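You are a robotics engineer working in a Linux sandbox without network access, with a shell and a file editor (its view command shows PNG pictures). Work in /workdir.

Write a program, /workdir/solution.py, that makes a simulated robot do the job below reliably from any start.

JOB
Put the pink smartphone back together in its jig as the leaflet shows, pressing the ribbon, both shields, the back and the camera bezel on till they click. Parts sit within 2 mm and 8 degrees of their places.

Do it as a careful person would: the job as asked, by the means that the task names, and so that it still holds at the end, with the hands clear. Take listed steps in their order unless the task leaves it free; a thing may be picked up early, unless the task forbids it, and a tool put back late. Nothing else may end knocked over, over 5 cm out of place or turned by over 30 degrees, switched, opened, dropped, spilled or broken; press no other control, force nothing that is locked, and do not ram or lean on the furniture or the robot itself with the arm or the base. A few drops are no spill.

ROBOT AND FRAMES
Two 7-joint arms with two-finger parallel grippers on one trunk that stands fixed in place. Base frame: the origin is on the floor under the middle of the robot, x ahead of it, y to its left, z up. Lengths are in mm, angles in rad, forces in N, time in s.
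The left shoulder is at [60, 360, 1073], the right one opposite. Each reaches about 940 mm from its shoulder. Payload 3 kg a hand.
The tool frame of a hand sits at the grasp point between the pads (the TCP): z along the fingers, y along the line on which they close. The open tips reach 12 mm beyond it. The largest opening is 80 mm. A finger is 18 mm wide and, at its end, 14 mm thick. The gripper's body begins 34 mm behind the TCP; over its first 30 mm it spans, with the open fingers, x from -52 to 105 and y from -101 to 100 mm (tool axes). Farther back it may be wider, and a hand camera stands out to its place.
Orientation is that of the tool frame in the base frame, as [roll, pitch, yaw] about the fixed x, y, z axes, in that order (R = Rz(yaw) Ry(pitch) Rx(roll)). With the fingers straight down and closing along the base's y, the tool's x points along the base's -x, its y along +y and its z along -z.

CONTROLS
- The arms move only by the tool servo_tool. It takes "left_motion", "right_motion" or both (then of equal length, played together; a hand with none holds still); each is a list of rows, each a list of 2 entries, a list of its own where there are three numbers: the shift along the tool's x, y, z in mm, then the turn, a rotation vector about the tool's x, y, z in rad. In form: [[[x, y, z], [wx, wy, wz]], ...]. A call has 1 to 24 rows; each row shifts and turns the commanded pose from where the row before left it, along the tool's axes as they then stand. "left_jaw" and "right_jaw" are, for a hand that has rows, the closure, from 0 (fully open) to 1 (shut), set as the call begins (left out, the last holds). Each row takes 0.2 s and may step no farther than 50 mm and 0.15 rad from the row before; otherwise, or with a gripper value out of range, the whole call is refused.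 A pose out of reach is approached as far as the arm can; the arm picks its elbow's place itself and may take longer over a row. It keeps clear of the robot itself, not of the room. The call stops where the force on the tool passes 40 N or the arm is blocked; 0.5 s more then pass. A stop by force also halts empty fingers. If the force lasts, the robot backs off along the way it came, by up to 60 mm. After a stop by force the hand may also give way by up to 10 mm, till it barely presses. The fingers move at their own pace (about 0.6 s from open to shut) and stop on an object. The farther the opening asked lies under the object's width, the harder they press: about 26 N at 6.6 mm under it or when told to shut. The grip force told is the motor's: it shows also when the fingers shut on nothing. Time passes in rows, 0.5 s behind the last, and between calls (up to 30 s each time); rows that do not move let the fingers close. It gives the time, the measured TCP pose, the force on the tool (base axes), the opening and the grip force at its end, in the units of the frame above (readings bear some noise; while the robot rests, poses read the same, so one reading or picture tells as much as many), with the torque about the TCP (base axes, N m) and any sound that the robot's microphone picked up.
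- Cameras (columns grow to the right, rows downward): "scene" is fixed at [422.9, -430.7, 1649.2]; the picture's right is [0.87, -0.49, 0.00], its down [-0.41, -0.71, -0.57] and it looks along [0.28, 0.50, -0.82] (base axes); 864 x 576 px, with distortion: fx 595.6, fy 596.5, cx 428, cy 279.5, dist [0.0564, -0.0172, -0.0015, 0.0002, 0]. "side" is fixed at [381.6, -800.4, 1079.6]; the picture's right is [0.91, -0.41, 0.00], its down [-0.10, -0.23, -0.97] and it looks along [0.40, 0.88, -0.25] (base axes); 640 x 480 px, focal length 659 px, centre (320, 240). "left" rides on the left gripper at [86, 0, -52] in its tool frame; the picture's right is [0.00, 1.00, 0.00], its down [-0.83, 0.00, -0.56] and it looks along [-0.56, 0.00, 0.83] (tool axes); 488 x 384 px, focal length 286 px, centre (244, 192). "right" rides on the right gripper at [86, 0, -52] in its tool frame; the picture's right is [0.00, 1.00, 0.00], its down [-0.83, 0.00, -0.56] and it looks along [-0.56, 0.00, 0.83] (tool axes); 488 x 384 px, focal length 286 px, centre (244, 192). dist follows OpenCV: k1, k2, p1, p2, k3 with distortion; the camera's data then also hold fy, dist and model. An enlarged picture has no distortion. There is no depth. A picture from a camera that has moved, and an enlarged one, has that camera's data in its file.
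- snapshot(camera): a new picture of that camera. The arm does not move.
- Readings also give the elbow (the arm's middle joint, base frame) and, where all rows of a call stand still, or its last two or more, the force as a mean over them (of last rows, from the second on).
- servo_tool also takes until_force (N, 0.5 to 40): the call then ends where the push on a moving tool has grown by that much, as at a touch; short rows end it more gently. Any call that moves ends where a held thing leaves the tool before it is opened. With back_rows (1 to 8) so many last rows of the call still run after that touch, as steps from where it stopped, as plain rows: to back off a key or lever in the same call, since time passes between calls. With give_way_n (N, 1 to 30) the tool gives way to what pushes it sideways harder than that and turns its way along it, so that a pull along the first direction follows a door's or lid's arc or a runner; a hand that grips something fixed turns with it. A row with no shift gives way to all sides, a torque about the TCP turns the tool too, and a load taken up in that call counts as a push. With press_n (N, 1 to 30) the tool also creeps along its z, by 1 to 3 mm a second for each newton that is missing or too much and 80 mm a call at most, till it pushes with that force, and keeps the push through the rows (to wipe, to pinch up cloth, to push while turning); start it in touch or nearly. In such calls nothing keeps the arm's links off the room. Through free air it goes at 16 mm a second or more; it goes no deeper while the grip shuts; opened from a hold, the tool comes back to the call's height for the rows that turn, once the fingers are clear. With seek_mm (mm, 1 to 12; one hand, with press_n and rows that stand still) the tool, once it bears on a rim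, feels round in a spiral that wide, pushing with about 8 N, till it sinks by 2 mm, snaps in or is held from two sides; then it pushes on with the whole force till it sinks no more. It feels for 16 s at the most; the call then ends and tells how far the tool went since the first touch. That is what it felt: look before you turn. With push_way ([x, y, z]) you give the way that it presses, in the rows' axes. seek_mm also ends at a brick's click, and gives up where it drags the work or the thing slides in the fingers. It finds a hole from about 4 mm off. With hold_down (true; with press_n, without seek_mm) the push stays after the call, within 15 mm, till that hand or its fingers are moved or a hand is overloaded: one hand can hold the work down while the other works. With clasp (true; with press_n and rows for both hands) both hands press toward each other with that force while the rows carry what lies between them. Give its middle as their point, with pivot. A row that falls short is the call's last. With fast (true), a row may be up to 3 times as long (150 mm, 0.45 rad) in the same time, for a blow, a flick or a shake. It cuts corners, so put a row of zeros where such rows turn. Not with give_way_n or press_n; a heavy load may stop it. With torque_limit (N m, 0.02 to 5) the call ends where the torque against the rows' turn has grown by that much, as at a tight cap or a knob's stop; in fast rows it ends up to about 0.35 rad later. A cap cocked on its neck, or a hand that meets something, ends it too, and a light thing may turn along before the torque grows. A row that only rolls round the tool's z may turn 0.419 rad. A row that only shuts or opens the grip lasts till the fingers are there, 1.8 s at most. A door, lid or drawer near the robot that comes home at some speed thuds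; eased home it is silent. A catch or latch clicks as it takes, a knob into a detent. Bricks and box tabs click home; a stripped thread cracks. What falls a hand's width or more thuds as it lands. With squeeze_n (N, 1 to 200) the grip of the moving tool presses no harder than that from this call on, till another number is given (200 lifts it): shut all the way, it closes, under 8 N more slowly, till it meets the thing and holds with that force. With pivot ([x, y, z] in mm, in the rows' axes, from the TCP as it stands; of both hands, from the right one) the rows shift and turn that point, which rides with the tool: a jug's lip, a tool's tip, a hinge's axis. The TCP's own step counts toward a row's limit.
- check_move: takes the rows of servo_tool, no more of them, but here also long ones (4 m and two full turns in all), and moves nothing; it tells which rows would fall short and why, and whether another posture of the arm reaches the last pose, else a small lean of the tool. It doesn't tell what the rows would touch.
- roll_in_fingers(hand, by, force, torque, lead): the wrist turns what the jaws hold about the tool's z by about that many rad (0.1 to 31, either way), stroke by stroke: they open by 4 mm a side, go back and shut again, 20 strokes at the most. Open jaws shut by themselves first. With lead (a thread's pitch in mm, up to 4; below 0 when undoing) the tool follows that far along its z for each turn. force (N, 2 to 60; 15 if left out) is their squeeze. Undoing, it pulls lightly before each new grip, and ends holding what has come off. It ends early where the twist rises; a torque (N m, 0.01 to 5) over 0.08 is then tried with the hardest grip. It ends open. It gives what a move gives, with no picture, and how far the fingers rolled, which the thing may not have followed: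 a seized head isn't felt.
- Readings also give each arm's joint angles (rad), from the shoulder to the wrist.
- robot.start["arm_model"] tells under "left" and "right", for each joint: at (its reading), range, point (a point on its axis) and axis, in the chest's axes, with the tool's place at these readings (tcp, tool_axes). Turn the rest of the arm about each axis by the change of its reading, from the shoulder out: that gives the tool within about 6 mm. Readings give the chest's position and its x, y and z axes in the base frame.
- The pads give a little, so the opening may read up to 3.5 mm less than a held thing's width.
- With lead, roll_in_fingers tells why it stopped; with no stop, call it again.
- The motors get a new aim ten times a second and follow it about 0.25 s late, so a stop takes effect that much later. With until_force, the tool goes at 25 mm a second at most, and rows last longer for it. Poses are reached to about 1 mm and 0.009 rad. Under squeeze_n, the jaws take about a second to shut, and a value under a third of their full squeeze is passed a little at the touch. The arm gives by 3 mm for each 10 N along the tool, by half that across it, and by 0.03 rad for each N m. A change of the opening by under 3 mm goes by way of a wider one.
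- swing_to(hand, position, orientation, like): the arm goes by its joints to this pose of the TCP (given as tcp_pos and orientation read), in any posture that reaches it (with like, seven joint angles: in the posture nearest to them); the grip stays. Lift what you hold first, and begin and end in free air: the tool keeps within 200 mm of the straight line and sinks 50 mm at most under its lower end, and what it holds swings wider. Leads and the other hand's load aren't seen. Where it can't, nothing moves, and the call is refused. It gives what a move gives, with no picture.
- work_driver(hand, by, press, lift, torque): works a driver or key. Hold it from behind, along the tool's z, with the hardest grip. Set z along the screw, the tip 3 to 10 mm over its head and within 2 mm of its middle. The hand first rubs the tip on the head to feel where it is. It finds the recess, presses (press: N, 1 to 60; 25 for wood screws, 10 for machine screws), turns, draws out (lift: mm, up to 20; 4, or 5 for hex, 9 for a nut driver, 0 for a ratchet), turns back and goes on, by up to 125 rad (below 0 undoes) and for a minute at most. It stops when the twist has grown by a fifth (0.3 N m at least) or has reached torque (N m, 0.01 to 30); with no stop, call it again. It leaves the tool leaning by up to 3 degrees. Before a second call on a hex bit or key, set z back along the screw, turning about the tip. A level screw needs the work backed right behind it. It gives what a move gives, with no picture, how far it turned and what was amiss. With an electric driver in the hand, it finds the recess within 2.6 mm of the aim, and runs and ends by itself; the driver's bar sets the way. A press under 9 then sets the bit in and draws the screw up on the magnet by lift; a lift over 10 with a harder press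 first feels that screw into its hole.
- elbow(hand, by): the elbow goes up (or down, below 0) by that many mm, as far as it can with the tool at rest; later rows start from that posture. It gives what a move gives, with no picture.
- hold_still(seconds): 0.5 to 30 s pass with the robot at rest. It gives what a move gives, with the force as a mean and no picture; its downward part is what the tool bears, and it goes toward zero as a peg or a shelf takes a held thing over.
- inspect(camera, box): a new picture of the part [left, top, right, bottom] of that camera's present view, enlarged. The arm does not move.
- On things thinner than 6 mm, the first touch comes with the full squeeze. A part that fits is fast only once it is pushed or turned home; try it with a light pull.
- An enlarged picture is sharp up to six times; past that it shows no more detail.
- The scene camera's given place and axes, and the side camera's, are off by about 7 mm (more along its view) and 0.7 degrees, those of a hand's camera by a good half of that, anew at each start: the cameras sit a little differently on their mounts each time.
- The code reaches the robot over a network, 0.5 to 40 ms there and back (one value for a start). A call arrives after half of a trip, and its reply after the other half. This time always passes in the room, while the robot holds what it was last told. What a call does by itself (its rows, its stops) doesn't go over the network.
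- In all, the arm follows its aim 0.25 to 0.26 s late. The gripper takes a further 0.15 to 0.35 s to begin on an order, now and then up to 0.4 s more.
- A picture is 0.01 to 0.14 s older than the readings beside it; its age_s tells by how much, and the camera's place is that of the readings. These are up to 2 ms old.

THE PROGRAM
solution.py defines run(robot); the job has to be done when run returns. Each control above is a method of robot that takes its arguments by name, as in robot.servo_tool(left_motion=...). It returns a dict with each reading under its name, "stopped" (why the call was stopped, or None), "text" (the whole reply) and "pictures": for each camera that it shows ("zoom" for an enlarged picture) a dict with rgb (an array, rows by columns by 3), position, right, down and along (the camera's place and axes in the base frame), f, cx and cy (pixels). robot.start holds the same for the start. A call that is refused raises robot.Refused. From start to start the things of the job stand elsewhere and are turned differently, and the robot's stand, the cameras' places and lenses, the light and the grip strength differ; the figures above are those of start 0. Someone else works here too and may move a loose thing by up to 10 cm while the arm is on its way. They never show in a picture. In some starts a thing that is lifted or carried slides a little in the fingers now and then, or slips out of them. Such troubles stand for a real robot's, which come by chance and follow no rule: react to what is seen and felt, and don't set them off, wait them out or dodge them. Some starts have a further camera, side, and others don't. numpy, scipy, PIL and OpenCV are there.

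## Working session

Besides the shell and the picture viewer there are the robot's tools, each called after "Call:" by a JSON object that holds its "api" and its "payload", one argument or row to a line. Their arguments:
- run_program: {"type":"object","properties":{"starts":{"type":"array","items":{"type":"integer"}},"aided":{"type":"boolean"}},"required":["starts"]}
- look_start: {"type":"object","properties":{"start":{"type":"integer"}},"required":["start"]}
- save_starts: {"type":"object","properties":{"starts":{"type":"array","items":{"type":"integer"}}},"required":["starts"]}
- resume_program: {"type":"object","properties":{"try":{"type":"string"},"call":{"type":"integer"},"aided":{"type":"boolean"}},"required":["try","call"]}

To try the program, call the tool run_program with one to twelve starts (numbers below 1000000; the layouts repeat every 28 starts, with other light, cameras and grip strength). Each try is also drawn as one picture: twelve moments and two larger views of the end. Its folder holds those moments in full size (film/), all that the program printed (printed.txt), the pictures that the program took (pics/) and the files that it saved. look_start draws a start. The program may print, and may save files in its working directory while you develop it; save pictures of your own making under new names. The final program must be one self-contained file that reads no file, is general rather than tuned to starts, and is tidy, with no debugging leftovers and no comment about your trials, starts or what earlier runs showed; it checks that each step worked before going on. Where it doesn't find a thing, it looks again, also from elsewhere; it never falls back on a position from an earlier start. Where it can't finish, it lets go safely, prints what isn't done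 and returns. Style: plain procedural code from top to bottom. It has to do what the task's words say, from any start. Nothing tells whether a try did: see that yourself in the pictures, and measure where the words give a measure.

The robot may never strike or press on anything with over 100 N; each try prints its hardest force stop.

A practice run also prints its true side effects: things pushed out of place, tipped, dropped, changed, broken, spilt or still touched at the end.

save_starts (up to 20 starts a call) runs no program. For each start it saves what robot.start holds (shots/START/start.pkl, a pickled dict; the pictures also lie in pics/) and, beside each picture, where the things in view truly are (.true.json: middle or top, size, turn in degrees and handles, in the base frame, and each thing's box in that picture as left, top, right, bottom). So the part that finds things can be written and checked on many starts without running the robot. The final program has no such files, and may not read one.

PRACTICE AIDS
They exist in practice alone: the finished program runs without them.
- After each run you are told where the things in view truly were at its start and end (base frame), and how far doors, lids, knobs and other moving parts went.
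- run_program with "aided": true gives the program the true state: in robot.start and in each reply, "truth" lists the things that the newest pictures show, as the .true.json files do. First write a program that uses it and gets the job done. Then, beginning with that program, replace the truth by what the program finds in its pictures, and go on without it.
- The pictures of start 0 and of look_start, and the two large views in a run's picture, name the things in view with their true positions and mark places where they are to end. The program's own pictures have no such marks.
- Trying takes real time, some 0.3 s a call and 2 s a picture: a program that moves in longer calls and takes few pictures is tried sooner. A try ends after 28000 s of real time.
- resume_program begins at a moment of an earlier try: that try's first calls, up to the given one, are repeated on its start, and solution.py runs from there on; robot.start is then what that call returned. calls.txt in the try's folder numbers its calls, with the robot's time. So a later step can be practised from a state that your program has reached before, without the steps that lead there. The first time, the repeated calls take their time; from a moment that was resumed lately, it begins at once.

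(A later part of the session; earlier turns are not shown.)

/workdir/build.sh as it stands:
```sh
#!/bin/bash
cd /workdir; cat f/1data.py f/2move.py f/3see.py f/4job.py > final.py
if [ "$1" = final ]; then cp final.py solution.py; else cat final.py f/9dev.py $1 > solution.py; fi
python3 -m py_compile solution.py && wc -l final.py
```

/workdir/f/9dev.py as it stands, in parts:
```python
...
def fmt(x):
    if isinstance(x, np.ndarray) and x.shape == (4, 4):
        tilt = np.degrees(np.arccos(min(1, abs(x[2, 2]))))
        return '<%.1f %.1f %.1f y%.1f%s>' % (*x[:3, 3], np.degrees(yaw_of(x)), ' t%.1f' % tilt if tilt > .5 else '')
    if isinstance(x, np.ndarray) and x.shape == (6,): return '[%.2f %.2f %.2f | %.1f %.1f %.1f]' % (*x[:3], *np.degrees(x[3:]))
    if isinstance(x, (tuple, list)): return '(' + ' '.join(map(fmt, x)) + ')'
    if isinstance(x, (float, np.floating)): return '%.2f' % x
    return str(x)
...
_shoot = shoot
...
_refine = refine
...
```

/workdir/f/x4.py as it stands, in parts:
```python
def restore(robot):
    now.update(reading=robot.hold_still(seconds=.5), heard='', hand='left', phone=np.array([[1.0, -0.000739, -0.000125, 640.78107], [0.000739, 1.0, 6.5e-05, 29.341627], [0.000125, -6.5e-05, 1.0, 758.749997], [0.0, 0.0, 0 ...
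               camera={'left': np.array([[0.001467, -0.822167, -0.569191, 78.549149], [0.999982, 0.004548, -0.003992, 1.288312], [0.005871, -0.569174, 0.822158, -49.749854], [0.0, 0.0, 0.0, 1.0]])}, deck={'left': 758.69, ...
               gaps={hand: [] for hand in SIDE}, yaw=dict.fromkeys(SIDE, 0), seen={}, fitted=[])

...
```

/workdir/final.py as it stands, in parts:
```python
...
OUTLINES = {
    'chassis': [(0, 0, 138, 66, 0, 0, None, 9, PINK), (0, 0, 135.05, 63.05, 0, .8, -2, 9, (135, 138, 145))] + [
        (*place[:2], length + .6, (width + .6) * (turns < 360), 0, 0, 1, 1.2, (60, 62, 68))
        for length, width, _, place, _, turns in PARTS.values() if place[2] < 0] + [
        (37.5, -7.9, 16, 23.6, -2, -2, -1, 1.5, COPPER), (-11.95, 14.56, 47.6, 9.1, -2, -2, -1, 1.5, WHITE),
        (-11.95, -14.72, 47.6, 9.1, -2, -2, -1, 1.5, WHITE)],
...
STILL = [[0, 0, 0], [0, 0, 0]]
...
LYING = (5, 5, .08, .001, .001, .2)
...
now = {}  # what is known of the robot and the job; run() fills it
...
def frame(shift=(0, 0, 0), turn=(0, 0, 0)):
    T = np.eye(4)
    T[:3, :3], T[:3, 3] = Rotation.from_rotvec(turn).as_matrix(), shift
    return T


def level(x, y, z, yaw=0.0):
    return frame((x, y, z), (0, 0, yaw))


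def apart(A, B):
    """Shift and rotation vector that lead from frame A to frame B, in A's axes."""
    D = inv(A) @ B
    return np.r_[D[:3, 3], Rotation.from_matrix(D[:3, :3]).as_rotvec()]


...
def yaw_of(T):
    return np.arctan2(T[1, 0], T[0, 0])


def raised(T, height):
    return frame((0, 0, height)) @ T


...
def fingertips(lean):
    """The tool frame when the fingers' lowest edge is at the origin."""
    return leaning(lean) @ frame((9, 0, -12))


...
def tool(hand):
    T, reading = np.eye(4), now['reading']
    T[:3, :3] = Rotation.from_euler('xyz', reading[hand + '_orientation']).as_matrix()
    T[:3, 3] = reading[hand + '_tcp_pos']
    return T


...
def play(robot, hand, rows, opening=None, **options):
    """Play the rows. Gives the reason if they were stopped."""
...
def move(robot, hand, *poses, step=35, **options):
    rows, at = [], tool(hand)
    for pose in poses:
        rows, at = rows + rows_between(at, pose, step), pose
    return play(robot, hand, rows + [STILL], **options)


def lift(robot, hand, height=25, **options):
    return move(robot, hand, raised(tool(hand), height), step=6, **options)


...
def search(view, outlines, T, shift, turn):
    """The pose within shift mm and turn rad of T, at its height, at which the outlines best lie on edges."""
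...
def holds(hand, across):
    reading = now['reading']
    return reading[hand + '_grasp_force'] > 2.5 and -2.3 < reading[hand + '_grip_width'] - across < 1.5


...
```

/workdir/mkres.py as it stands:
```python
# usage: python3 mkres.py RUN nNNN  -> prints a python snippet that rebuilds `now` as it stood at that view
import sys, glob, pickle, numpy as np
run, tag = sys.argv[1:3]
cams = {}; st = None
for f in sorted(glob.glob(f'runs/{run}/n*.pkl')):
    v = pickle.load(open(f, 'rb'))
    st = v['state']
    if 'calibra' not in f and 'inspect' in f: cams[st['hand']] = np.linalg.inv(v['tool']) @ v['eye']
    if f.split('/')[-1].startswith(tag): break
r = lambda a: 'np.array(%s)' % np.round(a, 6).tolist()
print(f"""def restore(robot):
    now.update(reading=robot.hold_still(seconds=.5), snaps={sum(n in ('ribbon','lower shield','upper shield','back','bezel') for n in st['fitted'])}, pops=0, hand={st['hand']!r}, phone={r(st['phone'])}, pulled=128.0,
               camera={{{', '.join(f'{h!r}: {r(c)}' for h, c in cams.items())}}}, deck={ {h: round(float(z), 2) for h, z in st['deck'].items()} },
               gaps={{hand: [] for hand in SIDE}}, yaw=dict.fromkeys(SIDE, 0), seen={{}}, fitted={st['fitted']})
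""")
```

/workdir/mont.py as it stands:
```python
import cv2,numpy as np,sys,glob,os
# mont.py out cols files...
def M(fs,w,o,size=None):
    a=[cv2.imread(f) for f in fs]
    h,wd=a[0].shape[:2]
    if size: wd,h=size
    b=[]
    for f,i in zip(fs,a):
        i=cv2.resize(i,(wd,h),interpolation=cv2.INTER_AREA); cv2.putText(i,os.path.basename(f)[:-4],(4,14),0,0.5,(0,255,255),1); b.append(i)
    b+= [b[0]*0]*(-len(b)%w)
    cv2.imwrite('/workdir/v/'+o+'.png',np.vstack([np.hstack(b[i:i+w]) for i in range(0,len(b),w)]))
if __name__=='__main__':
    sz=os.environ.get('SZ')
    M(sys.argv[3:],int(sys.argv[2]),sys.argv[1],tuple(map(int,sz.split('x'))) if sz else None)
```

```bash
cd /workdir && for f in runs/04[4689]*/log.txt runs/054*/log.txt; do awk -v F=$f '/ == /{p=$0; sub(/.*== /,"",p)} / grasp \[/{g=$0} /left the tool/{print F, p, "|", substr($0,1,150)}' $f; done | cut -c6-260
```

```text
044_start11/log.txt ribbon |  579 c433 .. !  stopped in row 3 (right hand): the held thing left the tool; the commanded pose is now the <633.1 30.6 780.1 y6.1 t14.2> w 7.40 F (1.0
044_start11/log.txt ribbon |  771 c552 .. !  stopped in row 1 (right hand): the held thing left the tool; the commanded pose is now the <632.5 31.1 776.9 y6.3 t14.4> w 8.10 F (0.4
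044_start11/log.txt ribbon |  840 c596 .. !  stopped in row 3 (right hand): the held thing left the tool; the commanded pose is now the <633.2 29.4 781.0 y6.3 t13.9> w 7.80 F (0.7
044_start13/log.txt upper shield |  696 c538 ... !  stopped in row 7 (right hand): the held thing left the tool; the commanded pose is now the <686.1 -77.9 796.1 y0.1 t14.5> w 40.70 F (
044_start13/log.txt upper shield |  696 c538 .. travel stopped in row 7 (right hand): the held thing left the tool; the commanded pose is now the measured one <687.6 -76.0 796.8 y0.1 t1
044_start16/log.txt coin motor |  421 c311 ... !  stopped in row 2 (left hand): the held thing left the tool; the commanded pose is now the  <587.6 51.4 774.6 y0.2 t14.8> w 7.90 F (0.
044_start16/log.txt coin motor |  421 c311 .. settle 15 [-0.60 -0.44 -0.02 | 0.0 -0.1 0.0] stopped in row 2 (left hand): the held thing left the tool; the commanded pose is now the me
046_start11/log.txt lower shield |  623 c405 ... !  stopped in row 9 (right hand): the held thing left the tool; the commanded pose is now the <586.7 -30.4 797.9 y0.3 t14.5> w 56.70 F (
046_start11/log.txt lower shield |  623 c405 .. travel stopped in row 9 (right hand): the held thing left the tool; the commanded pose is now the measured one <587.2 -24.0 797.3 y0.1 t1
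046_start17/log.txt upper shield |  649 c505 .. !  stopped in row 7 (right hand): the held thing left the tool; the commanded pose is now the <735.9 23.0 793.8 y0.5 t13.9> w 53.80 F (-0
046_start17/log.txt back |  758 c579 .. !  stopped in row 9 (right hand): the held thing left the tool; the commanded pose is now the <693.1 32.2 783.3 y0.7 t15.1> w 61.60 F (-0
046_start46/log.txt earpiece |  222 c150 .. !  stopped in row 1 (left hand): the held thing left the tool; the commanded pose is now the  <682.0 242.9 767.5 y16.8 t14.4> w 13.00 F (
046_start46/log.txt back |  663 c477 ... !  stopped in row 10 (right hand): the held thing left the tool; the commanded pose is now th <741.8 -188.7 797.4 y10.0 t14.4> w 63.00 F
046_start46/log.txt back |  663 c477 .. travel stopped in row 10 (right hand): the held thing left the tool; the commanded pose is now the measured one <694.8 -78.7 797.0 y-0.2 
048_start37/log.txt black camera |  277 c186 ... !  stopped in row 10 (left hand): the held thing left the tool; the commanded pose is now the <706.9 100.7 794.3 y0.4 t14.7> w 4.40 F (-
048_start37/log.txt black camera |  277 c186 .. travel stopped in row 10 (left hand): the held thing left the tool; the commanded pose is now the measured one <702.5 87.8 795.8 y-0.2 t1
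048_start37/log.txt back |  671 c486 ... !  stopped in row 10 (right hand): the held thing left the tool; the commanded pose is now th <698.3 -100.7 796.5 y4.8 t14.7> w 75.80 F 
048_start37/log.txt back |  671 c486 .. travel stopped in row 10 (right hand): the held thing left the tool; the commanded pose is now the measured one <642.5 20.9 797.0 y-0.1 t
048_start37/log.txt back |  686 c496 .. !  stopped in row 5 (right hand): the held thing left the tool; the commanded pose is now the <705.8 -123.4 786.7 y12.3 t19.5> w 59.90 F 
048_start56/log.txt battery |  462 c324 ... !  stopped in row 9 (right hand): the held thing left the tool; the commanded pose is now the <708.8 -5.4 796.3 y4.8 t14.5> w 52.70 F (-
048_start56/log.txt battery |  462 c324 .. travel stopped in row 9 (right hand): the held thing left the tool; the commanded pose is now the measured one <680.6 26.5 795.4 y0.1 t14
049_start62/log.txt battery |  420 c300 ... !  stopped in row 8 (right hand): the held thing left the tool; the commanded pose is now the <715.3 -115.7 793.0 y0.4 t14.2> w 52.40 F 
049_start62/log.txt battery |  420 c300 .. travel stopped in row 8 (right hand): the held thing left the tool; the commanded pose is now the measured one <683.7 -73.5 795.0 y0.5 t1
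049_start70/log.txt loudspeaker |  387 c276 .. !  stopped in row 3 (left hand): the held thing left the tool; the commanded pose is now the  <891.3 339.2 766.6 y1.8 t14.1> w 13.30 F (-
049_start71/log.txt coin motor |  461 c343 .. !  stopped in row 3 (left hand): the held thing left the tool; the commanded pose is now the  <585.9 24.2 795.9 y0.4 t14.2> w 5.90 F (0.1
054_start87/log.txt battery |  598 c466 ... !  stopped in row 8 (right hand): the held thing left the tool; the commanded pose is now the <714.1 -113.5 792.5 y-8.2 t14.5> w 52.60 F
054_start87/log.txt battery |  598 c466 .. travel stopped in row 8 (right hand): the held thing left the tool; the commanded pose is now the measured one <630.7 -23.2 795.2 y-0.3 t
054_start90/log.txt black camera |  342 c264 .. !  stopped in row 5 (left hand): the held thing left the tool; the commanded pose is now the  <750.3 -33.5 773.1 y88.8 t2.9> w 4.20 F (-0
054_start96/log.txt battery |  540 c397 ... !  stopped in row 10 (right hand): the held thing left the tool; the commanded pose is now th <688.4 -11.3 796.7 y-0.4 t14.8> w 63.50 F 
054_start96/log.txt battery |  540 c397 .. travel stopped in row 10 (right hand): the held thing left the tool; the commanded pose is now the measured one <629.7 27.2 795.9 y0.3 t1
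054_start96/log.txt battery |  578 c431 .. !  stopped in row 4 (right hand): the held thing left the tool; the commanded pose is now the <808.2 -76.1 774.1 y-3.3 t19.1> w 52.90 F (
054_start97/log.txt battery |  452 c344 ... !  stopped in row 9 (right hand): the held thing left the tool; the commanded pose is now the <644.3 -76.3 795.6 y-0.5 t14.9> w 52.00 F 
054_start97/log.txt battery |  452 c344 .. travel stopped in row 9 (right hand): the held thing left the tool; the commanded pose is now the measured one <630.5 -72.6 796.2 y0.1 t1
```

```bash
cd /workdir && python3 mkres.py 054_start92 n084 > f/r92.py && cat > f/xd_body.py <<'EOF'
def run(robot):
    restore(robot); h = 'left'; name = 'coin motor'; rng = np.random.default_rng(SEED)
    gf = lambda: '%.1f/%.0f' % (now['reading'][h + '_grip_width'], now['reading'][h + '_grasp_force'])
    T0 = level(727.7, 223.3, 753.2, np.radians(14.3)); out = []; T = T0
    for k in range(CYCLES):
        grip = frame((XS, 0, DEPTH)) @ fingertips(.25)
        move(robot, h, raised(T @ grip, 22), opening=24, step=8)
        v = _shoot(robot, h, T[:3, 3], 32)
        T, share = _refine([v], OUTLINES[name], search(v, OUTLINES[name], T, 3, 0), LYING); T = level(*T[:3, 3], yaw_of(T0))
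        if share < .6: out.append('GONE%.2f' % share); break
        pose = T @ frame((rng.uniform(-.4, .4), rng.uniform(-.4, .4), rng.uniform(-.3, .3))) @ grip
        move(robot, h, raised(pose, 2), step=5); move(robot, h, pose, step=2); move(robot, h, pose, step=2)
        e = apart(T, tool(h) @ inv(grip))
        play(robot, h, [STILL] * 9, opening=OPEN, squeeze_n=SQ); s = gf()
        if PAUSE: play(robot, h, [STILL] * PAUSE)
        held = inv(tool(h)) @ T; held[1, 3] = 0
        r = lift(robot, h, 22); P = tool(h)
        if not r: r = move(robot, h, frame((-60, -100, 10)) @ P, P)
        s += '>' + gf()
        if r or not holds(h, 10): out.append('LOST %s %s %s' % (s, fmt(e), (r or '')[:20])); break
        out.append(s)
        goal = T0 @ inv(held)
        move(robot, h, raised(goal, 3), step=6); move(robot, h, raised(goal, .6), step=1.5)
        play(robot, h, [STILL] * 4, opening=14); T = T0
    print(len(out), *out)
EOF
cat > mkx.sh <<'EOF'
#!/bin/bash
cd /workdir; (cat f/r92.py; echo "$1"; cat f/xd_body.py) > f/xd.py; ./build.sh f/xd.py
EOF
chmod +x mkx.sh; ./mkx.sh "SEED, CYCLES, XS, DEPTH, OPEN, SQ, PAUSE = 1, 60, -2.5, -.2, 6.5, 6, 0"
```

```text
1019 final.py
```

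Call:
{"api": "resume_program", "payload": {
  "try": "054_start92",
  "call": 270
}}

```text
start 92: the program ran to its end; ended at 460 s after 64 calls; force stops 0; side effects: pr jig was pushed out of place; picture: runs/060_start92/film.png
truly, at the start (base frame, mm): blue logic board middle [830.0, 302.0, 754.0], turned -76.0 degrees; green socket board middle [845.0, 240.0, 754.0], turned -76.0 degrees; loudspeaker module middle [858.0, 188.0, 755.0], turned -76.0 degrees; large silver camera middle [768.0, 293.0, 756.0], turned -76.0 degrees; gold wide camera middle [782.0, 237.0, 756.0], turned -76.0 degrees; small black camera middle [796.0, 180.0, 755.0], turned -76.0 degrees; red earpiece middle [714.0, 280.0, 755.0], turned -76.0 degrees; coin motor middle [728.0, 223.0, 755.0], turned -76.0 degrees; silver flat battery middle [854.0, -236.0, 755.0], turned -82.0 degrees; orange ribbon strip middle [850.0, -313.0, 753.0], turned -82.0 degrees; steel upper shield middle [761.0, -249.0, 755.0], turned -82.0 degrees; black lower shield middle [728.0, -318.0, 755.0], turned -82.0 degrees; pink back shell middle [828.0, -401.0, 756.0], turned -82.0 degrees; camera bezel middle [742.0, 167.0, 754.0], turned -76.0 degrees; teal sorting board middle [807.0, -321.0, 748.0], turned -82.0 degrees; pink phone chassis middle [765.0, -20.0, 757.0], turned -90.0 degrees
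truly, at the end (base frame, mm): blue logic board middle [677.0, -28.0, 758.0], turned -91.0 degrees; green socket board middle [584.0, -17.0, 758.0], turned -91.0 degrees; loudspeaker module middle [584.0, -39.0, 759.0], turned -90.0 degrees; large silver camera middle [697.0, 1.0, 760.0], turned -91.0 degrees; gold wide camera middle [682.0, 1.0, 760.0], turned -90.0 degrees; coin motor middle [728.0, 222.0, 755.0], turned -84.0 degrees; silver flat battery middle [854.0, -236.0, 755.0], turned -82.0 degrees; orange ribbon strip middle [850.0, -313.0, 753.0], turned -82.0 degrees; steel upper shield middle [761.0, -249.0, 755.0], turned -82.0 degrees; black lower shield middle [728.0, -318.0, 755.0], turned -82.0 degrees; pink back shell middle [828.0, -401.0, 756.0], turned -82.0 degrees; camera bezel middle [742.0, 167.0, 754.0], turned -76.0 degrees; white sorting board middle [782.0, 237.0, 746.0], turned -76.0 degrees; pink phone chassis middle [640.0, -19.0, 757.0], turned -90.0 degrees; aluminium phone jig middle [640.0, -19.0, 749.0], turned -90.0 degrees; smartphone leaflet middle [1069.0, -1.0, 873.0], turned -93.0 degrees
6 8.3/14>8.3/14 9.4/6>9.4/6 8.7/15>8.7/14 9.3/5>9.3/5 8.8/14>8.8/15 LOST 9.3/5>7.6/0 [-0.10 0.08 0.35 | 0.0 0.1 0.0] stopped in row 3 (le
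```

```bash
cd /workdir && ./mkx.sh "SEED, CYCLES, XS, DEPTH, OPEN, SQ, PAUSE = 1, 60, -2.5, -.2, 6.5, 6, 3"
```

```text
1019 final.py
```

Call:
{"api": "resume_program", "payload": {
  "try": "054_start92",
  "call": 270
}}

```text
start 92: the program ran to its end; ended at 1121 s after 514 calls; force stops 0; side effects: pr jig was pushed out of place; picture: runs/061_start92/film.png
truly, at the start (base frame, mm): blue logic board middle [830.0, 302.0, 754.0], turned -76.0 degrees; green socket board middle [845.0, 240.0, 754.0], turned -76.0 degrees; loudspeaker module middle [858.0, 188.0, 755.0], turned -76.0 degrees; large silver camera middle [768.0, 293.0, 756.0], turned -76.0 degrees; gold wide camera middle [782.0, 237.0, 756.0], turned -76.0 degrees; small black camera middle [796.0, 180.0, 755.0], turned -76.0 degrees; red earpiece middle [714.0, 280.0, 755.0], turned -76.0 degrees; coin motor middle [728.0, 223.0, 755.0], turned -76.0 degrees; silver flat battery middle [854.0, -236.0, 755.0], turned -82.0 degrees; orange ribbon strip middle [850.0, -313.0, 753.0], turned -82.0 degrees; steel upper shield middle [761.0, -249.0, 755.0], turned -82.0 degrees; black lower shield middle [728.0, -318.0, 755.0], turned -82.0 degrees; pink back shell middle [828.0, -401.0, 756.0], turned -82.0 degrees; camera bezel middle [742.0, 167.0, 754.0], turned -76.0 degrees; teal sorting board middle [807.0, -321.0, 748.0], turned -82.0 degrees; pink phone chassis middle [765.0, -20.0, 757.0], turned -90.0 degrees
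truly, at the end (base frame, mm): blue logic board middle [677.0, -28.0, 758.0], turned -91.0 degrees; green socket board middle [584.0, -17.0, 758.0], turned -91.0 degrees; loudspeaker module middle [584.0, -39.0, 759.0], turned -90.0 degrees; large silver camera middle [697.0, 1.0, 760.0], turned -91.0 degrees; gold wide camera middle [682.0, 1.0, 760.0], turned -90.0 degrees; coin motor middle [713.0, 195.0, 748.0], turned -87.0 degrees; silver flat battery middle [854.0, -236.0, 755.0], turned -82.0 degrees; orange ribbon strip middle [850.0, -313.0, 753.0], turned -82.0 degrees; steel upper shield middle [761.0, -249.0, 755.0], turned -82.0 degrees; black lower shield middle [728.0, -318.0, 755.0], turned -82.0 degrees; pink back shell middle [828.0, -401.0, 756.0], turned -82.0 degrees; camera bezel middle [742.0, 167.0, 754.0], turned -76.0 degrees; white sorting board middle [782.0, 237.0, 746.0], turned -76.0 degrees; pink phone chassis middle [640.0, -19.0, 757.0], turned -90.0 degrees; aluminium phone jig middle [640.0, -19.0, 749.0], turned -90.0 degrees; smartphone leaflet middle [1069.0, -1.0, 873.0], turned -93.0 degrees
43 8.6/15>9.4/6 8.9/15>8.9/15 9.2/14>9.2/14 9.1/4>9.1/4 8.9/16>8.9/15 9.5/5>9.5/4 8.9/15>8.9/15 9.2/4>9.2/4 8.6/15>8.6/15 9.7/4>9.7/5 9.1/15>9.1/15 9.5/5>9.5/5 8.7/15>8.7/15 9.4/4>9.4/4 8.9/15>8.9/15 9.3/4>9.3/4 9.1/15>9.1/15 9.5/4>9.5/4 9.1/15>9.1/16 9.8/4>9.8/4 9.5/6>9.5/6 9.0/15>9.0/15 9.6/4>9.6/5 9.4/6>9.4/6 9.2/16>9.2/15 9.4/5>9.4/4 9.1/12>9.1/12 9.3/4>9.3/4 9.0/15>9.0/16 9.3/4>9.3/4 9.0/16>9.0/16 9.6/4>9.6/4 9.3/7>9.3/7 9.0/16>9.0/16 9.0/17>9.0/17 9.4/4>9.4/4 8.9/15>8.9/16 9.3/5>9.3/5 9.1/15>9.1/15 9.4/4>9.4/4 9.6/7>9.6/6 9.1/15>9.1/15 LOST 9.5/4>7.9/0 [0.00 0.40 0.05 | -0.1 -0.0 0.1]
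```

```bash
cd /workdir && sed -i 's/if PAUSE: play(robot, h, \[STILL\] \* PAUSE)/if PAUSE: play(robot, h, [STILL] * PAUSE, **OPT); s += "," + gf()/' f/xd_body.py && ./mkx.sh "SEED, CYCLES, XS, DEPTH, OPEN, SQ, PAUSE, OPT = 2, 50, -2.5, -.2, 6.5, 6, 3, dict(squeeze_n=12)"
```

```text
1019 final.py
```

Call:
{"api": "resume_program", "payload": {
  "try": "054_start92",
  "call": 270
}}

```text
start 92: the program ran to its end; ended at 430 s after 45 calls; force stops 0; side effects: pr jig was pushed out of place; picture: runs/062_start92/film.png
truly, at the start (base frame, mm): blue logic board middle [830.0, 302.0, 754.0], turned -76.0 degrees; green socket board middle [845.0, 240.0, 754.0], turned -76.0 degrees; loudspeaker module middle [858.0, 188.0, 755.0], turned -76.0 degrees; large silver camera middle [768.0, 293.0, 756.0], turned -76.0 degrees; gold wide camera middle [782.0, 237.0, 756.0], turned -76.0 degrees; small black camera middle [796.0, 180.0, 755.0], turned -76.0 degrees; red earpiece middle [714.0, 280.0, 755.0], turned -76.0 degrees; coin motor middle [728.0, 223.0, 755.0], turned -76.0 degrees; silver flat battery middle [854.0, -236.0, 755.0], turned -82.0 degrees; orange ribbon strip middle [850.0, -313.0, 753.0], turned -82.0 degrees; steel upper shield middle [761.0, -249.0, 755.0], turned -82.0 degrees; black lower shield middle [728.0, -318.0, 755.0], turned -82.0 degrees; pink back shell middle [828.0, -401.0, 756.0], turned -82.0 degrees; camera bezel middle [742.0, 167.0, 754.0], turned -76.0 degrees; teal sorting board middle [807.0, -321.0, 748.0], turned -82.0 degrees; pink phone chassis middle [765.0, -20.0, 757.0], turned -90.0 degrees
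truly, at the end (base frame, mm): blue logic board middle [677.0, -28.0, 758.0], turned -91.0 degrees; green socket board middle [584.0, -17.0, 758.0], turned -91.0 degrees; loudspeaker module middle [584.0, -39.0, 759.0], turned -90.0 degrees; large silver camera middle [697.0, 1.0, 760.0], turned -91.0 degrees; gold wide camera middle [682.0, 1.0, 760.0], turned -90.0 degrees; coin motor middle [728.0, 222.0, 755.0], turned -84.0 degrees; silver flat battery middle [854.0, -236.0, 755.0], turned -82.0 degrees; orange ribbon strip middle [850.0, -313.0, 753.0], turned -82.0 degrees; steel upper shield middle [761.0, -249.0, 755.0], turned -82.0 degrees; black lower shield middle [728.0, -318.0, 755.0], turned -82.0 degrees; pink back shell middle [828.0, -401.0, 756.0], turned -82.0 degrees; camera bezel middle [742.0, 167.0, 754.0], turned -76.0 degrees; white sorting board middle [782.0, 237.0, 746.0], turned -76.0 degrees; pink phone chassis middle [640.0, -19.0, 757.0], turned -90.0 degrees; aluminium phone jig middle [640.0, -19.0, 749.0], turned -90.0 degrees; smartphone leaflet middle [1069.0, -1.0, 873.0], turned -93.0 degrees
4 8.7/15,8.7/14>8.7/15 9.3/5,9.0/10>9.0/9 9.7/4,8.9/15>8.9/15 LOST 9.6/5,8.8/16>7.1/0 [0.60 0.14 -0.15 | -0.1 -0.0 0.1] stopped in row 5 (le
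```

```bash
cd /workdir && cat > f/xd_body.py <<'EOF'
def run(robot):
    restore(robot); h = 'left'; name = 'coin motor'; rng = np.random.default_rng(SEED)
    gf = lambda: '%.1f/%.0f' % (now['reading'][h + '_grip_width'], now['reading'][h + '_grasp_force'])
    T0 = level(727.7, 223.3, 753.2, np.radians(14.3)); T = T0; res = {c: [] for c in CONFIGS}
    for k in range(CYCLES):
        c = CONFIGS[k % len(CONFIGS)]; XS, DEPTH, LEAN = c
        grip = frame((XS, 0, DEPTH)) @ fingertips(LEAN)
        move(robot, h, raised(T @ grip, 22), opening=24, step=8)
        v = _shoot(robot, h, T[:3, 3], 32)
        T, share = _refine([v], OUTLINES[name], search(v, OUTLINES[name], T, 3, 0), LYING); T = level(*T[:3, 3], yaw_of(T0))
        if share < .6: print('GONE%.2f' % share, k); break
        pose = T @ frame((rng.uniform(-.4, .4), rng.uniform(-.4, .4), rng.uniform(-.3, .3))) @ grip
        move(robot, h, raised(pose, 2), step=5); move(robot, h, pose, step=2); move(robot, h, pose, step=2)
        e = apart(T, tool(h) @ inv(grip))
        play(robot, h, [STILL] * 9, opening=6.5, squeeze_n=6); s = gf()
        held = inv(tool(h)) @ T; held[1, 3] = 0
        r = lift(robot, h, 22); P = tool(h)
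        s += '>' + gf()
        if r or not holds(h, 10): res[c].append('LOST %s %s %s' % (s, fmt(e[:3].tolist()), (r or '')[:17])); continue
        v = _shoot(robot, h, (tool(h) @ held)[:3, 3], 25)
        H, share = _refine([v], OUTLINES[name], v['tool'] @ held, (1, .3, 1, .1, .2, .003), (10, 6, 4, 2.5, 2))
        d = apart(v['tool'] @ held, H)
        res[c].append('%s:%.0f,%.0f' % (s.split('/')[-1], *np.degrees(d[3:5])))
        goal = T0 @ inv(held)
        move(robot, h, raised(goal, 3), step=6); move(robot, h, raised(goal, .6), step=1.5)
        play(robot, h, [STILL] * 4, opening=14); T = T0
    for c in res: print(c, len(res[c]), *res[c])
EOF
./mkx.sh "SEED, CYCLES, CONFIGS = 3, 75, [(-1.8, -.2, .25), (-4.5, -.8, .25), (-2.5, -.2, .25)]"
```

```text
1019 final.py
```

Call:
{"api": "resume_program", "payload": {
  "try": "054_start92",
  "call": 270
}}

```text
start 92: the program ran to its end; ended at 1432 s after 822 calls; force stops 0; side effects: pr jig was pushed out of place; picture: runs/063_start92/film.png
truly, at the start (base frame, mm): blue logic board middle [830.0, 302.0, 754.0], turned -76.0 degrees; green socket board middle [845.0, 240.0, 754.0], turned -76.0 degrees; loudspeaker module middle [858.0, 188.0, 755.0], turned -76.0 degrees; large silver camera middle [768.0, 293.0, 756.0], turned -76.0 degrees; gold wide camera middle [782.0, 237.0, 756.0], turned -76.0 degrees; small black camera middle [796.0, 180.0, 755.0], turned -76.0 degrees; red earpiece middle [714.0, 280.0, 755.0], turned -76.0 degrees; coin motor middle [728.0, 223.0, 755.0], turned -76.0 degrees; silver flat battery middle [854.0, -236.0, 755.0], turned -82.0 degrees; orange ribbon strip middle [850.0, -313.0, 753.0], turned -82.0 degrees; steel upper shield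 middle [761.0, -249.0, 755.0], turned -82.0 degrees; black lower shield middle [728.0, -318.0, 755.0], turned -82.0 degrees; pink back shell middle [828.0, -401.0, 756.0], turned -82.0 degrees; camera bezel middle [742.0, 167.0, 754.0], turned -76.0 degrees; teal sorting board middle [807.0, -321.0, 748.0], turned -82.0 degrees; pink phone chassis middle [765.0, -20.0, 757.0], turned -90.0 degrees
truly, at the end (base frame, mm): blue logic board middle [677.0, -28.0, 758.0], turned -91.0 degrees; green socket board middle [584.0, -17.0, 758.0], turned -91.0 degrees; loudspeaker module middle [584.0, -39.0, 759.0], turned -90.0 degrees; large silver camera middle [697.0, 1.0, 760.0], turned -91.0 degrees; gold wide camera middle [682.0, 1.0, 760.0], turned -90.0 degrees; coin motor middle [728.0, 223.0, 755.0], turned -87.0 degrees; silver flat battery middle [854.0, -236.0, 755.0], turned -82.0 degrees; orange ribbon strip middle [850.0, -313.0, 753.0], turned -82.0 degrees; steel upper shield middle [761.0, -249.0, 755.0], turned -82.0 degrees; black lower shield middle [728.0, -318.0, 755.0], turned -82.0 degrees; pink back shell middle [828.0, -401.0, 756.0], turned -82.0 degrees; camera bezel middle [742.0, 167.0, 754.0], turned -76.0 degrees; white sorting board middle [782.0, 237.0, 746.0], turned -76.0 degrees; pink phone chassis middle [640.0, -19.0, 757.0], turned -90.0 degrees; aluminium phone jig middle [640.0, -19.0, 749.0], turned -90.0 degrees; smartphone leaflet middle [1069.0, -1.0, 873.0], turned -93.0 degrees
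(-1.8, -0.2, 0.25) 25 13:-0,0 4:0,0 15:0,0 15:1,0 15:-0,0 17:0,0 16:0,0 16:0,0 15:0,0 4:0,0 6:-1,0 15:-0,0 16:0,0 15:1,1 5:0,0 15:-0,0 5:0,-0 6:-2,1 15:0,0 12:-0,0 7:0,0 6:-2,0 17:-0,0 4:0,0 4:-0,1
(-4.5, -0.8, 0.25) 25 5:0,0 15:-2,1 4:0,0 4:0,0 4:0,0 4:-0,0 4:-1,-6 4:-2,0 4:0,0 16:1,1 15:0,0 4:0,0 16:1,1 15:0,0 16:0,0 4:0,0 15:-0,0 13:0,0 17:0,0 15:0,0 15:-0,0 16:1,1 4:0,0 6:0,0 15:0,0
(-2.5, -0.2, 0.25) 25 15:0,0 5:2,0 6:0,0 LOST 9.1/15>6.4/0 (1.28 0.20 -0.25) stopped in row 5  15:0,0 15:1,1 6:1,1 6:0,0 12:1,0 5:1,1 5:0,0 6:0,0 4:0,0 4:0,0 4:1,1 7:1,1 4:0,0 15:2,0 4:-0,0 4:-0,0 4:0,0 17:0,0 15:0,0 17:-0,0 4:-0,0
```

```bash
cd /workdir && grep -n -A42 "== black camera" runs/054_start90/log.txt | cut -c1-170 | head -60; ls runs/054_start90 | grep blackc | grep jpg | tr '\n' ' '; SZ=488x384 python3 mont.py a 2 runs/054_start90/n059*.jpg runs/054_start90/n060*.jpg runs/054_start90/n061*.jpg runs/054_start90/n063*.jpg
```

```text
109: 252 c193  == black camera
110- 257 c195 ... recognise n053 (<790.2 127.9 753.0 y7.8> 0.93) None
111- 259 c198 ... measure n054 (<790.1 127.7 753.1 y9.5 t2.9> 0.72)
112- 259 c198 .. examine (<790.1 127.6 753.0 y7.8> 8 0.97)
113- 262 c200 .. settle 1 [0.02 0.04 0.17 | 0.1 0.0 -0.1] 
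114- 267 c203 . grasp [-0.08 -0.07 0.06 | -0.0 -0.1 -0.0] w 6.90 23.70 0.88
115- 269 c205 .. sight_phone n056 [0.19 0.13 0.02 | -0.0 -0.0 -0.0] 0.96
116- 271 c207 .. sight_held n057  at [-0.45 -0.13 6.93 | 0.3 -0.1 -0.4] 0.71
117- 271 c207 .. sight_phone n057 [-0.04 -0.01 -0.01 | 0.0 -0.0 -0.0] 0.81
118- 285 c221 .. settle 14 [-0.25 0.27 0.29 | -0.2 0.1 0.1] 
119- 285 c222 .. sight_held n058 (SLID [0.00 -0.01 -0.36 | -0.0 -5.0 -0.0]) at [-0.33 0.28 3.57 | -0.2 -4.9 0.1] 0.75
120- 285 c222 .. sight_phone n058 [0.05 -0.02 0.00 | -0.0 0.0 -0.0] 0.77
121- 292 c229 .. settle 7 [-0.15 0.12 -0.35 | -0.1 0.0 0.0] 
122- 292 c230 .. sight_held n059  at [-0.18 0.01 2.60 | -0.1 -0.0 0.0] 0.67
123- 292 c230 .. sight_phone n059 [-0.32 0.08 0.04 | -0.0 -0.0 -0.0] 0.77
124- 296 c232 . deliver True
125- 298 c234 ... sight_phone n060 [0.17 0.23 -0.04 | 0.0 0.0 0.1] 0.98
126- 300 c236 ... sight_phone n061 [-0.06 -0.12 0.00 | 0.0 -0.0 0.0] 0.93
127- 300 c236 ... measure n061 (<749.4 -39.5 756.2 y1.0 t16.9> 0.69)
128- 300 c236 .. inspect_place None
129- 300 c236 . seat False
130- 304 c238 ... recognise n062 (<747.6 -39.9 746.9 y-0.0> 0.70) None
131- 306 c241 ... measure n063 (<748.6 -40.4 754.6 y0.0 t5.3> 0.54)
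132- 306 c241 ... measure n063 (<741.4 -39.3 746.7 y-5.5 t19.8> 0.40)
133- 306 c241 ... measure n063 (<747.0 -39.7 747.9 y1.1 t35.6> 0.42)
134- 306 c241 ... measure n063 (<741.2 -39.6 746.8 y0.8 t20.8> 0.45)
135- 306 c241 ... measure n063 (<749.1 -40.7 756.8 y-0.3 t14.7> 0.57)
136- 306 c241 ... measure n063 (<741.9 -41.3 747.6 y-1.2 t15.9> 0.53)
137- 306 c241 ... measure n063 (<734.1 -43.4 736.3 y-0.3 t10.3> 0.36)
138- 306 c241 ... measure n063 (<747.9 -39.7 747.1 y3.9 t31.9> 0.39)
139- 306 c241 ... measure n063 (<750.0 -40.1 756.8 y-0.2 t10.7> 0.54)
140- 306 c241 .. examine None
141- 312 c246 .. survey 749.61 -40.87
142- 312 c246 .. sightings black camera <750.2 -40.8 753.0 y0.0> <633.0 2.6 753.0 y15.0> <735.2 -58.0 753.0 y0.0> <617.1 -37.8 753.0 y0.0> <763.0 -38.0 753.0 y0.0>
143- 316 c248 ... recognise n068 (<748.9 -39.9 747.1 y0.3> 0.67) None
144- 318 c251 ... measure n069 (<748.9 -39.9 746.9 y0.7 t1.8> 0.45)
145- 318 c251 ... measure n069 (<749.0 -39.6 748.1 y1.4 t21.0> 0.39)
146- 318 c251 ... measure n069 (<748.5 -39.7 747.0 y1.3 t21.7> 0.44)
147- 318 c251 ... measure n069 (<748.6 -40.8 746.2 y-1.0 t15.2> 0.42)
148- 318 c251 ... measure n069 (<749.4 -40.8 757.2 y0.1 t15.6> 0.56)
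149- 318 c251 ... measure n069 (<742.3 -41.7 748.4 y-1.6 t15.7> 0.50)
150- 318 c251 ... measure n069 (<749.4 -40.4 747.3 y2.7 t23.4> 0.48)
151- 318 c251 ... measure n069 (<750.0 -39.9 748.4 y0.1 t31.8> 0.50)
n053_blackc_examine.jpg n054_blackc_examine.jpg n055_blackc_grasp.jpg n056_blackc_deliver.jpg n057_blackc_deliver.jpg n058_blackc_deliver.jpg n059_blackc_deliver.jpg n060_blackc_inspect.jpg n061_blackc_inspect.jpg n062_blackc_examine.jpg n063_blackc_examine.jpg n064_blackc_survey.jpg n065_blackc_survey.jpg n066_blackc_survey.jpg n067_blackc_survey.jpg n068_blackc_examine.jpg n069_blackc_examine.jpg n070_blackc_examine.jpg n071_blackc_examine.jpg n072_blackc_examine.jpg n073_blackc_examine.jpg n074_blackc_inspect.jpg n075_blackc_inspect.jpg 
```

View /workdir/v/a.png

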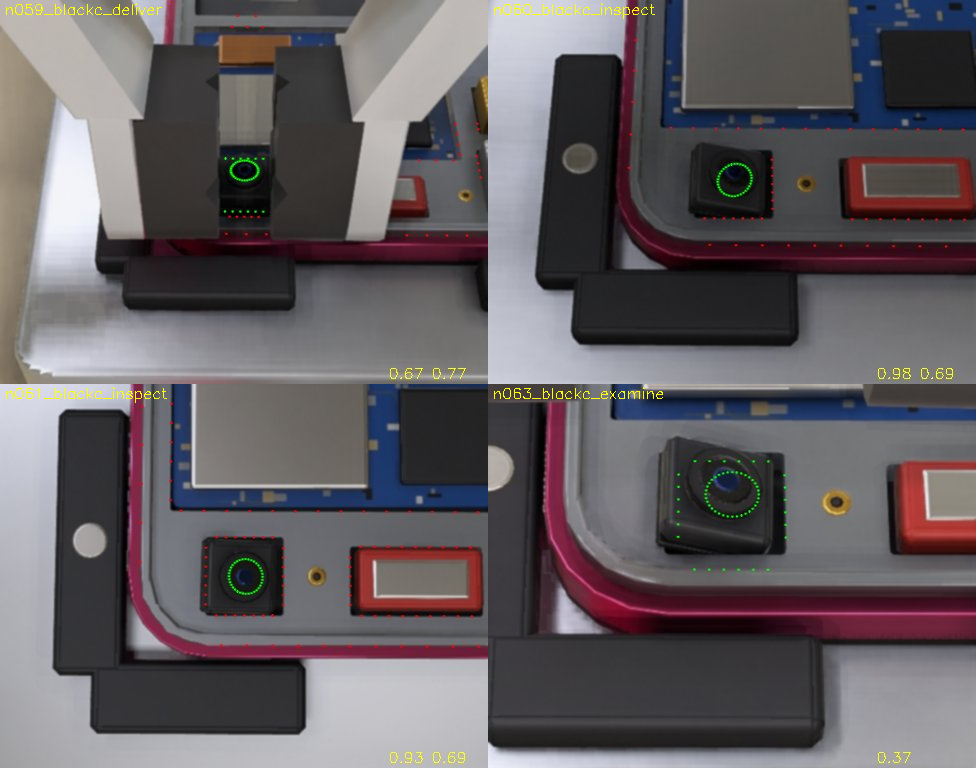

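```bash
cd /workdir && for f in runs/04[4689]*/log.txt runs/054*/log.txt; do awk -v F=$f '/ == /{if(n)print substr(F,6,11), p, s; p=$0; sub(/.*== /,"",p); s=""; n=0} /inspect_place/{x=$0; sub(/.*inspect_place /,"",x); s=s "\n      " x} / nudge /{n=1; s=s " NUDGE"} /! snap/{s=s " SNAP"} / press /{s=s " PRESS"} / seat False/{n=1; s=s " FALSE"} END{if(n)print substr(F,6,11), p, s}' $f; done | cut -c1-120
```

```text
044_start10 loudspeaker 
      None FALSE
      [-0.18 0.38 0.08 | 2.5 -0.0 -0.1]
044_start11 ribbon 
      [0.05 0.28 1.18 | -2.7 0.1 5.8] SNAP NUDGE
      [0.08 -0.05 -0.02 | -3.2 0.0 5.7] NUDGE
      [0.08 -0.03 -0.00 | -3.4 0.0 5.7] NUDGE
      [0.08 -0.03 -0.04 | -2.7 0.1 5.7] FALSE
      [0.10 -0.06 -0.12 | -3.1 0.2 5.7] NUDGE
      [0.09 -0.05 -0.09 | -3.0 0.1 5.7] NUDGE
      [0.12 -0.04 -0.05 | -2.7 0.1 5.7] NUDGE
      [0.14 -0.05 -0.18 | -3.3 0.2 5.7] FALSE
      [0.09 -0.03 0.02 | -3.2 0.0 5.7] NUDGE
      [0.06 -0.03 -0.04 | -3.4 0.1 5.7] NUDGE
      [0.09 -0.05 -0.01 | -3.1 -0.0 5.7] NUDGE
      [0.11 -0.04 0.07 | -3.0 0.0 5.6] FALSE
      [0.13 -0.04 -0.04 | -3.0 0.2 5.6] NUDGE
      [0.10 -0.05 -0.05 | -3.4 0.1 5.7] NUDGE
      [0.12 -0.05 0.12 | -2.9 -0.1 5.6] NUDGE
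      [0.09 -0.04 0.04 | -3.5 0.1 5.7] FALSE
      [0.10 -0.04 -0.04 | -3.1 0.1 5.7] NUDGE
      [0.09 -0.03 -0.00 | -2.8 0.1 5.7] NUDGE
      [0.12 -0.05 0.07 | -3.0 0.0 5.7] NUDGE
      [0.04 -0.05 -0.06 | -3.1 0.1 5.7] FALSE
      [0.11 -0.04 0.01 | -3.4 0.1 5.7] NUDGE
      [0.08 -0.03 -0.12 | -3.1 0.3 5.7] NUDGE
      [0.08 -0.04 -0.02 | -3.2 0.0 5.6] NUDGE
      [0.10 -0.03 -0.04 | -3.4 0.1 5.7] FALSE
      [0.14 -0.05 -0.10 | -2.9 0.2 5.7] NUDGE
      [0.10 -0.04 0.02 | -3.3 0.1 5.7] NUDGE
      [0.13 -0.04 0.03 | -3.4 0.1 5.7] NUDGE
      [0.09 -0.04 -0.08 | -3.7 0.0 5.7] FALSE
      [0.11 -0.04 -0.04 | -2.9 0.1 5.7] NUDGE
      [0.11 -0.03 -0.02 | -3.1 -0.0 5.7] NUDGE
      [0.12 -0.04 0.01 | -2.8 0.0 5.7] NUDGE
      [0.08 -0.04 -0.02 | -3.1 0.1 5.7] FALSE
      [0.12 -0.05 -0.19 | -3.5 0.2 5.7] NUDGE
      [0.10 -0.05 -0.11 | -2.9 0.1 5.7] NUDGE
      [0.12 -0.05 -0.08 | -2.7 0.2 5.7] NUDGE
      [0.10 -0.05 -0.10 | -3.3 0.1 5.7] FALSE
044_start16 gold camera 
      [0.14 1.32 1.13 | 14.7 0.6 -1.2] NUDGE
      [0.26 0.39 0.12 | 7.4 -0.7 1.8]
044_start17 earpiece 
      [0.75 -0.19 0.75 | 0.8 -5.5 3.1] NUDGE
      [0.63 -0.34 -1.36 | -0.1 -19.0 0.1]
044_start17 upper shield 
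      [0.61 0.10 5.00 | -5.4 7.0 0.4] PRESS
      [0.45 1.43 5.36 | -1.6 2.8 1.2] NUDGE
      [-1.20 -0.80 5.00 | -5.6 7.3 0.3] NUDGE
      [-1.24 -0.46 5.07 | -5.5 7.3 -0.6] FALSE
      [-1.22 -0.46 5.00 | -5.4 7.3 -0.6] NUDGE
      [-0.71 0.78 4.94 | -5.2 7.3 -1.9] NUDGE
      [-0.74 -0.07 5.04 | -5.5 7.2 -0.3] PRESS
      [-1.25 0.40 4.98 | -5.1 7.5 -1.1] FALSE
      [-1.25 0.40 5.02 | -5.2 7.5 -1.1] NUDGE
      [-0.42 0.66 4.94 | -5.1 7.4 -1.0] PRESS
      [1.01 0.27 5.06 | -3.8 6.1 -2.6] NUDGE
      [-1.33 0.17 4.94 | -4.8 7.6 2.9] FALSE
      [-1.34 0.18 4.84 | -4.7 7.7 2.9] NUDGE
      [-0.72 -0.35 4.94 | -4.4 8.0 -0.1] PRESS
      [-0.58 -0.52 4.98 | -4.7 7.8 -1.0] NUDGE
      [-0.23 0.68 4.88 | -4.4 8.0 0.1] PRESS FALSE
      [0.31 0.59 4.90 | -4.5 7.9 -0.2] PRESS
      [0.85 1.07 4.97 | -3.5 6.3 -0.8] NUDGE
      [-0.83 -1.05 4.89 | -4.6 7.7 0.5] NUDGE
      [0.22 1.02 4.76 | -4.5 7.4 -0.6] PRESS FALSE
      [0.01 2.72 4.75 | -1.7 10.1 -1.7] NUDGE
      [-1.01 -0.95 4.82 | -4.0 7.8 1.1] NUDGE
      [-0.44 1.11 4.78 | -3.9 8.0 -0.4] PRESS
      [0.21 2.16 4.76 | -1.6 10.0 -1.2] FALSE
      [0.21 2.13 4.76 | -1.7 10.0 -1.1] NUDGE
      [-1.08 0.22 4.82 | -3.9 8.2 1.0] PRESS
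      [-1.24 1.02 4.75 | -3.7 8.1 -0.8] NUDGE
      [-0.93 -0.84 4.89 | -4.0 8.2 -0.3] FALSE
      [-0.87 -0.83 4.77 | -3.8 8.1 -0.3] PRESS
      [-0.60 0.06 4.70 | -3.7 8.1 -3.1] NUDGE
      [-0.19 0.48 4.65 | -3.4 8.2 0.4] PRESS
      [-1.27 -0.53 4.83 | -3.8 8.0 -2.3] FALSE
      [-1.24 -0.53 4.84 | -4.0 8.0 -2.3] NUDGE
      [-0.33 -0.81 4.79 | -3.1 8.5 -0.1] PRESS
      [0.30 -0.56 4.74 | -3.3 8.4 -0.4] NUDGE
      [-0.62 0.53 4.64 | -2.8 8.4 -0.2] PRESS FALSE
044_start3/ gold camera 
      [0.34 -2.04 1.27 | -14.9 -1.1 -1.7] NUDGE
      [-0.00 0.49 0.08 | 1.7 -3.3 -0.5]
044_start3/ earpiece 
      [-0.80 1.41 2.27 | -0.1 -2.4 -3.5] NUDGE
      [-0.05 -0.04 0.13 | -1.8 0.5 -0.1]
044_start3/ coin motor 
      [1.23 0.14 1.05 | -0.8 -13.1 0.0] NUDGE
      [-0.17 0.09 -0.05 | -1.2 0.3 0.0]
044_start3/ battery 
      [0.77 -0.08 1.05 | -0.2 -1.8 0.2] NUDGE
      [0.05 -0.22 0.08 | -0.3 -0.3 -0.0]
046_start11 socket board 
      [-0.10 -0.31 0.73 | -1.0 7.2 0.5] NUDGE
      [0.17 -0.36 0.17 | -0.6 0.0 0.2]
046_start17 upper shield 
      [-1.22 -2.30 1.33 | 2.1 -3.8 -0.5] NUDGE
      [-0.28 -2.28 1.26 | 1.8 -3.4 -0.8] NUDGE
      [-0.67 -5.16 0.37 | 2.3 -1.4 -0.3] FALSE
      [-0.19 -0.10 1.53 | 0.1 -0.0 0.3] SNAP PRESS
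046_start24 logic board 
      [0.18 -1.26 1.01 | -2.8 0.3 -0.4] NUDGE
      [-0.21 -0.22 0.03 | -0.1 0.2 0.4]
046_start53 earpiece 
      [0.90 -1.17 1.73 | -9.5 -9.7 9.1] NUDGE
      [-0.17 0.27 0.20 | -0.1 -0.3 -1.6]
048_start60 earpiece 
      [0.53 1.19 0.87 | 9.4 -12.2 -0.2] NUDGE
      [-0.28 -0.48 0.19 | -1.3 -1.3 0.6]
049_start61 silver camera 
      [0.74 0.23 2.39 | 4.5 -1.9 -2.4] NUDGE
      [0.21 -0.57 0.34 | 4.1 -0.9 0.6]
049_start63 battery 
      [1.43 0.05 1.06 | -0.0 -2.1 0.2] NUDGE
      [-0.44 0.39 0.16 | -0.2 -0.1 0.1]
049_start75 coin motor 
      [-0.33 -1.82 1.13 | -14.0 -0.8 -0.0] NUDGE
      [-0.20 0.38 -0.07 | -1.0 0.5 0.0]
049_start75 battery 
      [1.18 0.10 1.08 | -0.3 -2.2 0.1] NUDGE
      [-0.22 -0.23 0.04 | -0.4 -0.2 0.1]
049_start77 battery 
      [-0.03 0.53 1.14 | 2.1 -0.1 -0.8] NUDGE
      [-0.11 -0.36 0.04 | -0.2 -0.1 0.0]
054_start87 loudspeaker 
      [-2.28 -0.36 1.31 | 0.2 8.6 0.2] NUDGE
      None FALSE
      [0.18 -0.17 0.24 | 1.0 0.6 -0.7]
054_start88 battery 
      [1.16 -0.16 1.07 | -0.1 -2.0 -0.8] NUDGE
      [-0.47 0.29 0.03 | -0.2 -0.1 0.1]
054_start90 black camera 
      None FALSE
      [-0.04 -0.10 0.20 | 0.2 -1.1 -0.0]
054_start90 bezel 
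      [0.38 -1.39 1.31 | -2.3 0.7 -1.3] SNAP NUDGE SNAP PRESS PRESS SNAP PRESS PRESS
054_start94 loudspeaker 
      [-0.25 1.44 1.25 | 10.2 0.2 0.2] NUDGE
      [-0.08 -0.44 0.24 | 0.5 0.8 0.0]
054_start96 socket board 
      [2.22 -0.28 1.31 | -0.1 -7.7 -1.7] NUDGE
      [1.52 0.21 1.27 | 0.3 -7.4 -0.5] NUDGE
      [-0.20 0.20 0.70 | 1.0 5.4 -0.2] NUDGE
      [-0.33 0.19 0.55 | 0.5 4.5 -0.2]
054_start97 battery 
      [0.06 0.69 1.21 | 2.0 -0.0 -0.4] NUDGE
      [-0.18 -0.34 0.15 | -0.6 -0.2 0.1]
```

```bash
cd /workdir && grep -A32 "== loudspeaker" runs/054_start87/log.txt | cut -c1-150 | tail -22; ls runs/054_start96 | grep "socket.*inspect.jpg" | tr '\n' ' '; A=$(ls runs/054_start87/n*loudsp_inspect.jpg | sed -n '1p;3,4p'); B=$(ls runs/054_start96/n*socket_inspect.jpg | sed -n '1p;5p;7p');  SZ=400x315 python3 mont.py a 3 $A $B
```

```text
 417 c319 .. sight_phone n081 [-0.24 -0.25 0.01 | -0.0 0.0 0.0] 1.00
 441 c342 .. settle 23 [-0.39 -0.19 -0.23 | -0.1 0.2 -0.1] 
 441 c343 .. sight_held n082  at [-0.35 -0.30 3.82 | -0.1 0.2 -0.2] 1.00
 441 c343 .. sight_phone n082 [-0.06 -0.05 -0.01 | -0.0 -0.0 -0.0] 0.98
 444 c345 . deliver True
 446 c347 ... sight_phone n083 [0.16 0.02 -0.01 | 0.0 0.0 -0.1] 1.00
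 448 c349 ... sight_phone n084 [-0.17 -0.51 0.00 | 0.0 -0.0 0.0] 0.91
 448 c349 ... measure n084 (<581.7 8.1 758.2 y0.1 t8.6> 0.95)
 448 c349 .. inspect_place [-2.28 -0.36 1.31 | 0.2 8.6 0.2]
 456 c352 ... settle 1 [0.33 -0.12 0.34 | 0.0 0.1 0.1] 
 457 c353 ... !  stopped in row 4 (left hand): the force on the tool changed by as much as was asked; the c <587.9 8.2 776.0 y0.0 t14.4> w 0.20 F (-0.
 461 c355 .. nudge None
 463 c357 ... sight_phone n085 [0.48 0.26 -0.00 | 0.0 0.0 -0.1] 0.72
 464 c359 ... sight_phone n086 [-0.05 0.16 0.01 | -0.0 -0.0 -0.1] 0.92
 464 c359 ... measure n086 (<582.9 9.1 758.3 y0.1 t8.2> 0.62)
 464 c359 .. inspect_place None
 464 c359 . seat False
 469 c361 ... recognise n087 (<583.9 9.0 760.1 y0.0> 0.74) None
 472 c364 ... measure n088 (<583.4 8.9 758.5 y-0.2 t4.5> 0.89)
 472 c364 .. examine (<583.2 9.2 758.5 y-0.0> 14 0.60)
 475 c366 .. !  stopped in row 4 (left hand): the force on the tool changed by as much as was asked; the c <587.6 9.4 773.5 y-0.3 t14.6> w 21.90 F (-0
 480 c369 . grasp [-0.61 -0.31 -0.14 | 0.0 14.2 0.0] w 13.30 7.40 0.42
n070_socket_inspect.jpg n071_socket_inspect.jpg n072_socket_inspect.jpg n073_socket_inspect.jpg n074_socket_inspect.jpg n075_socket_inspect.jpg n076_socket_inspect.jpg n077_socket_inspect.jpg 
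```

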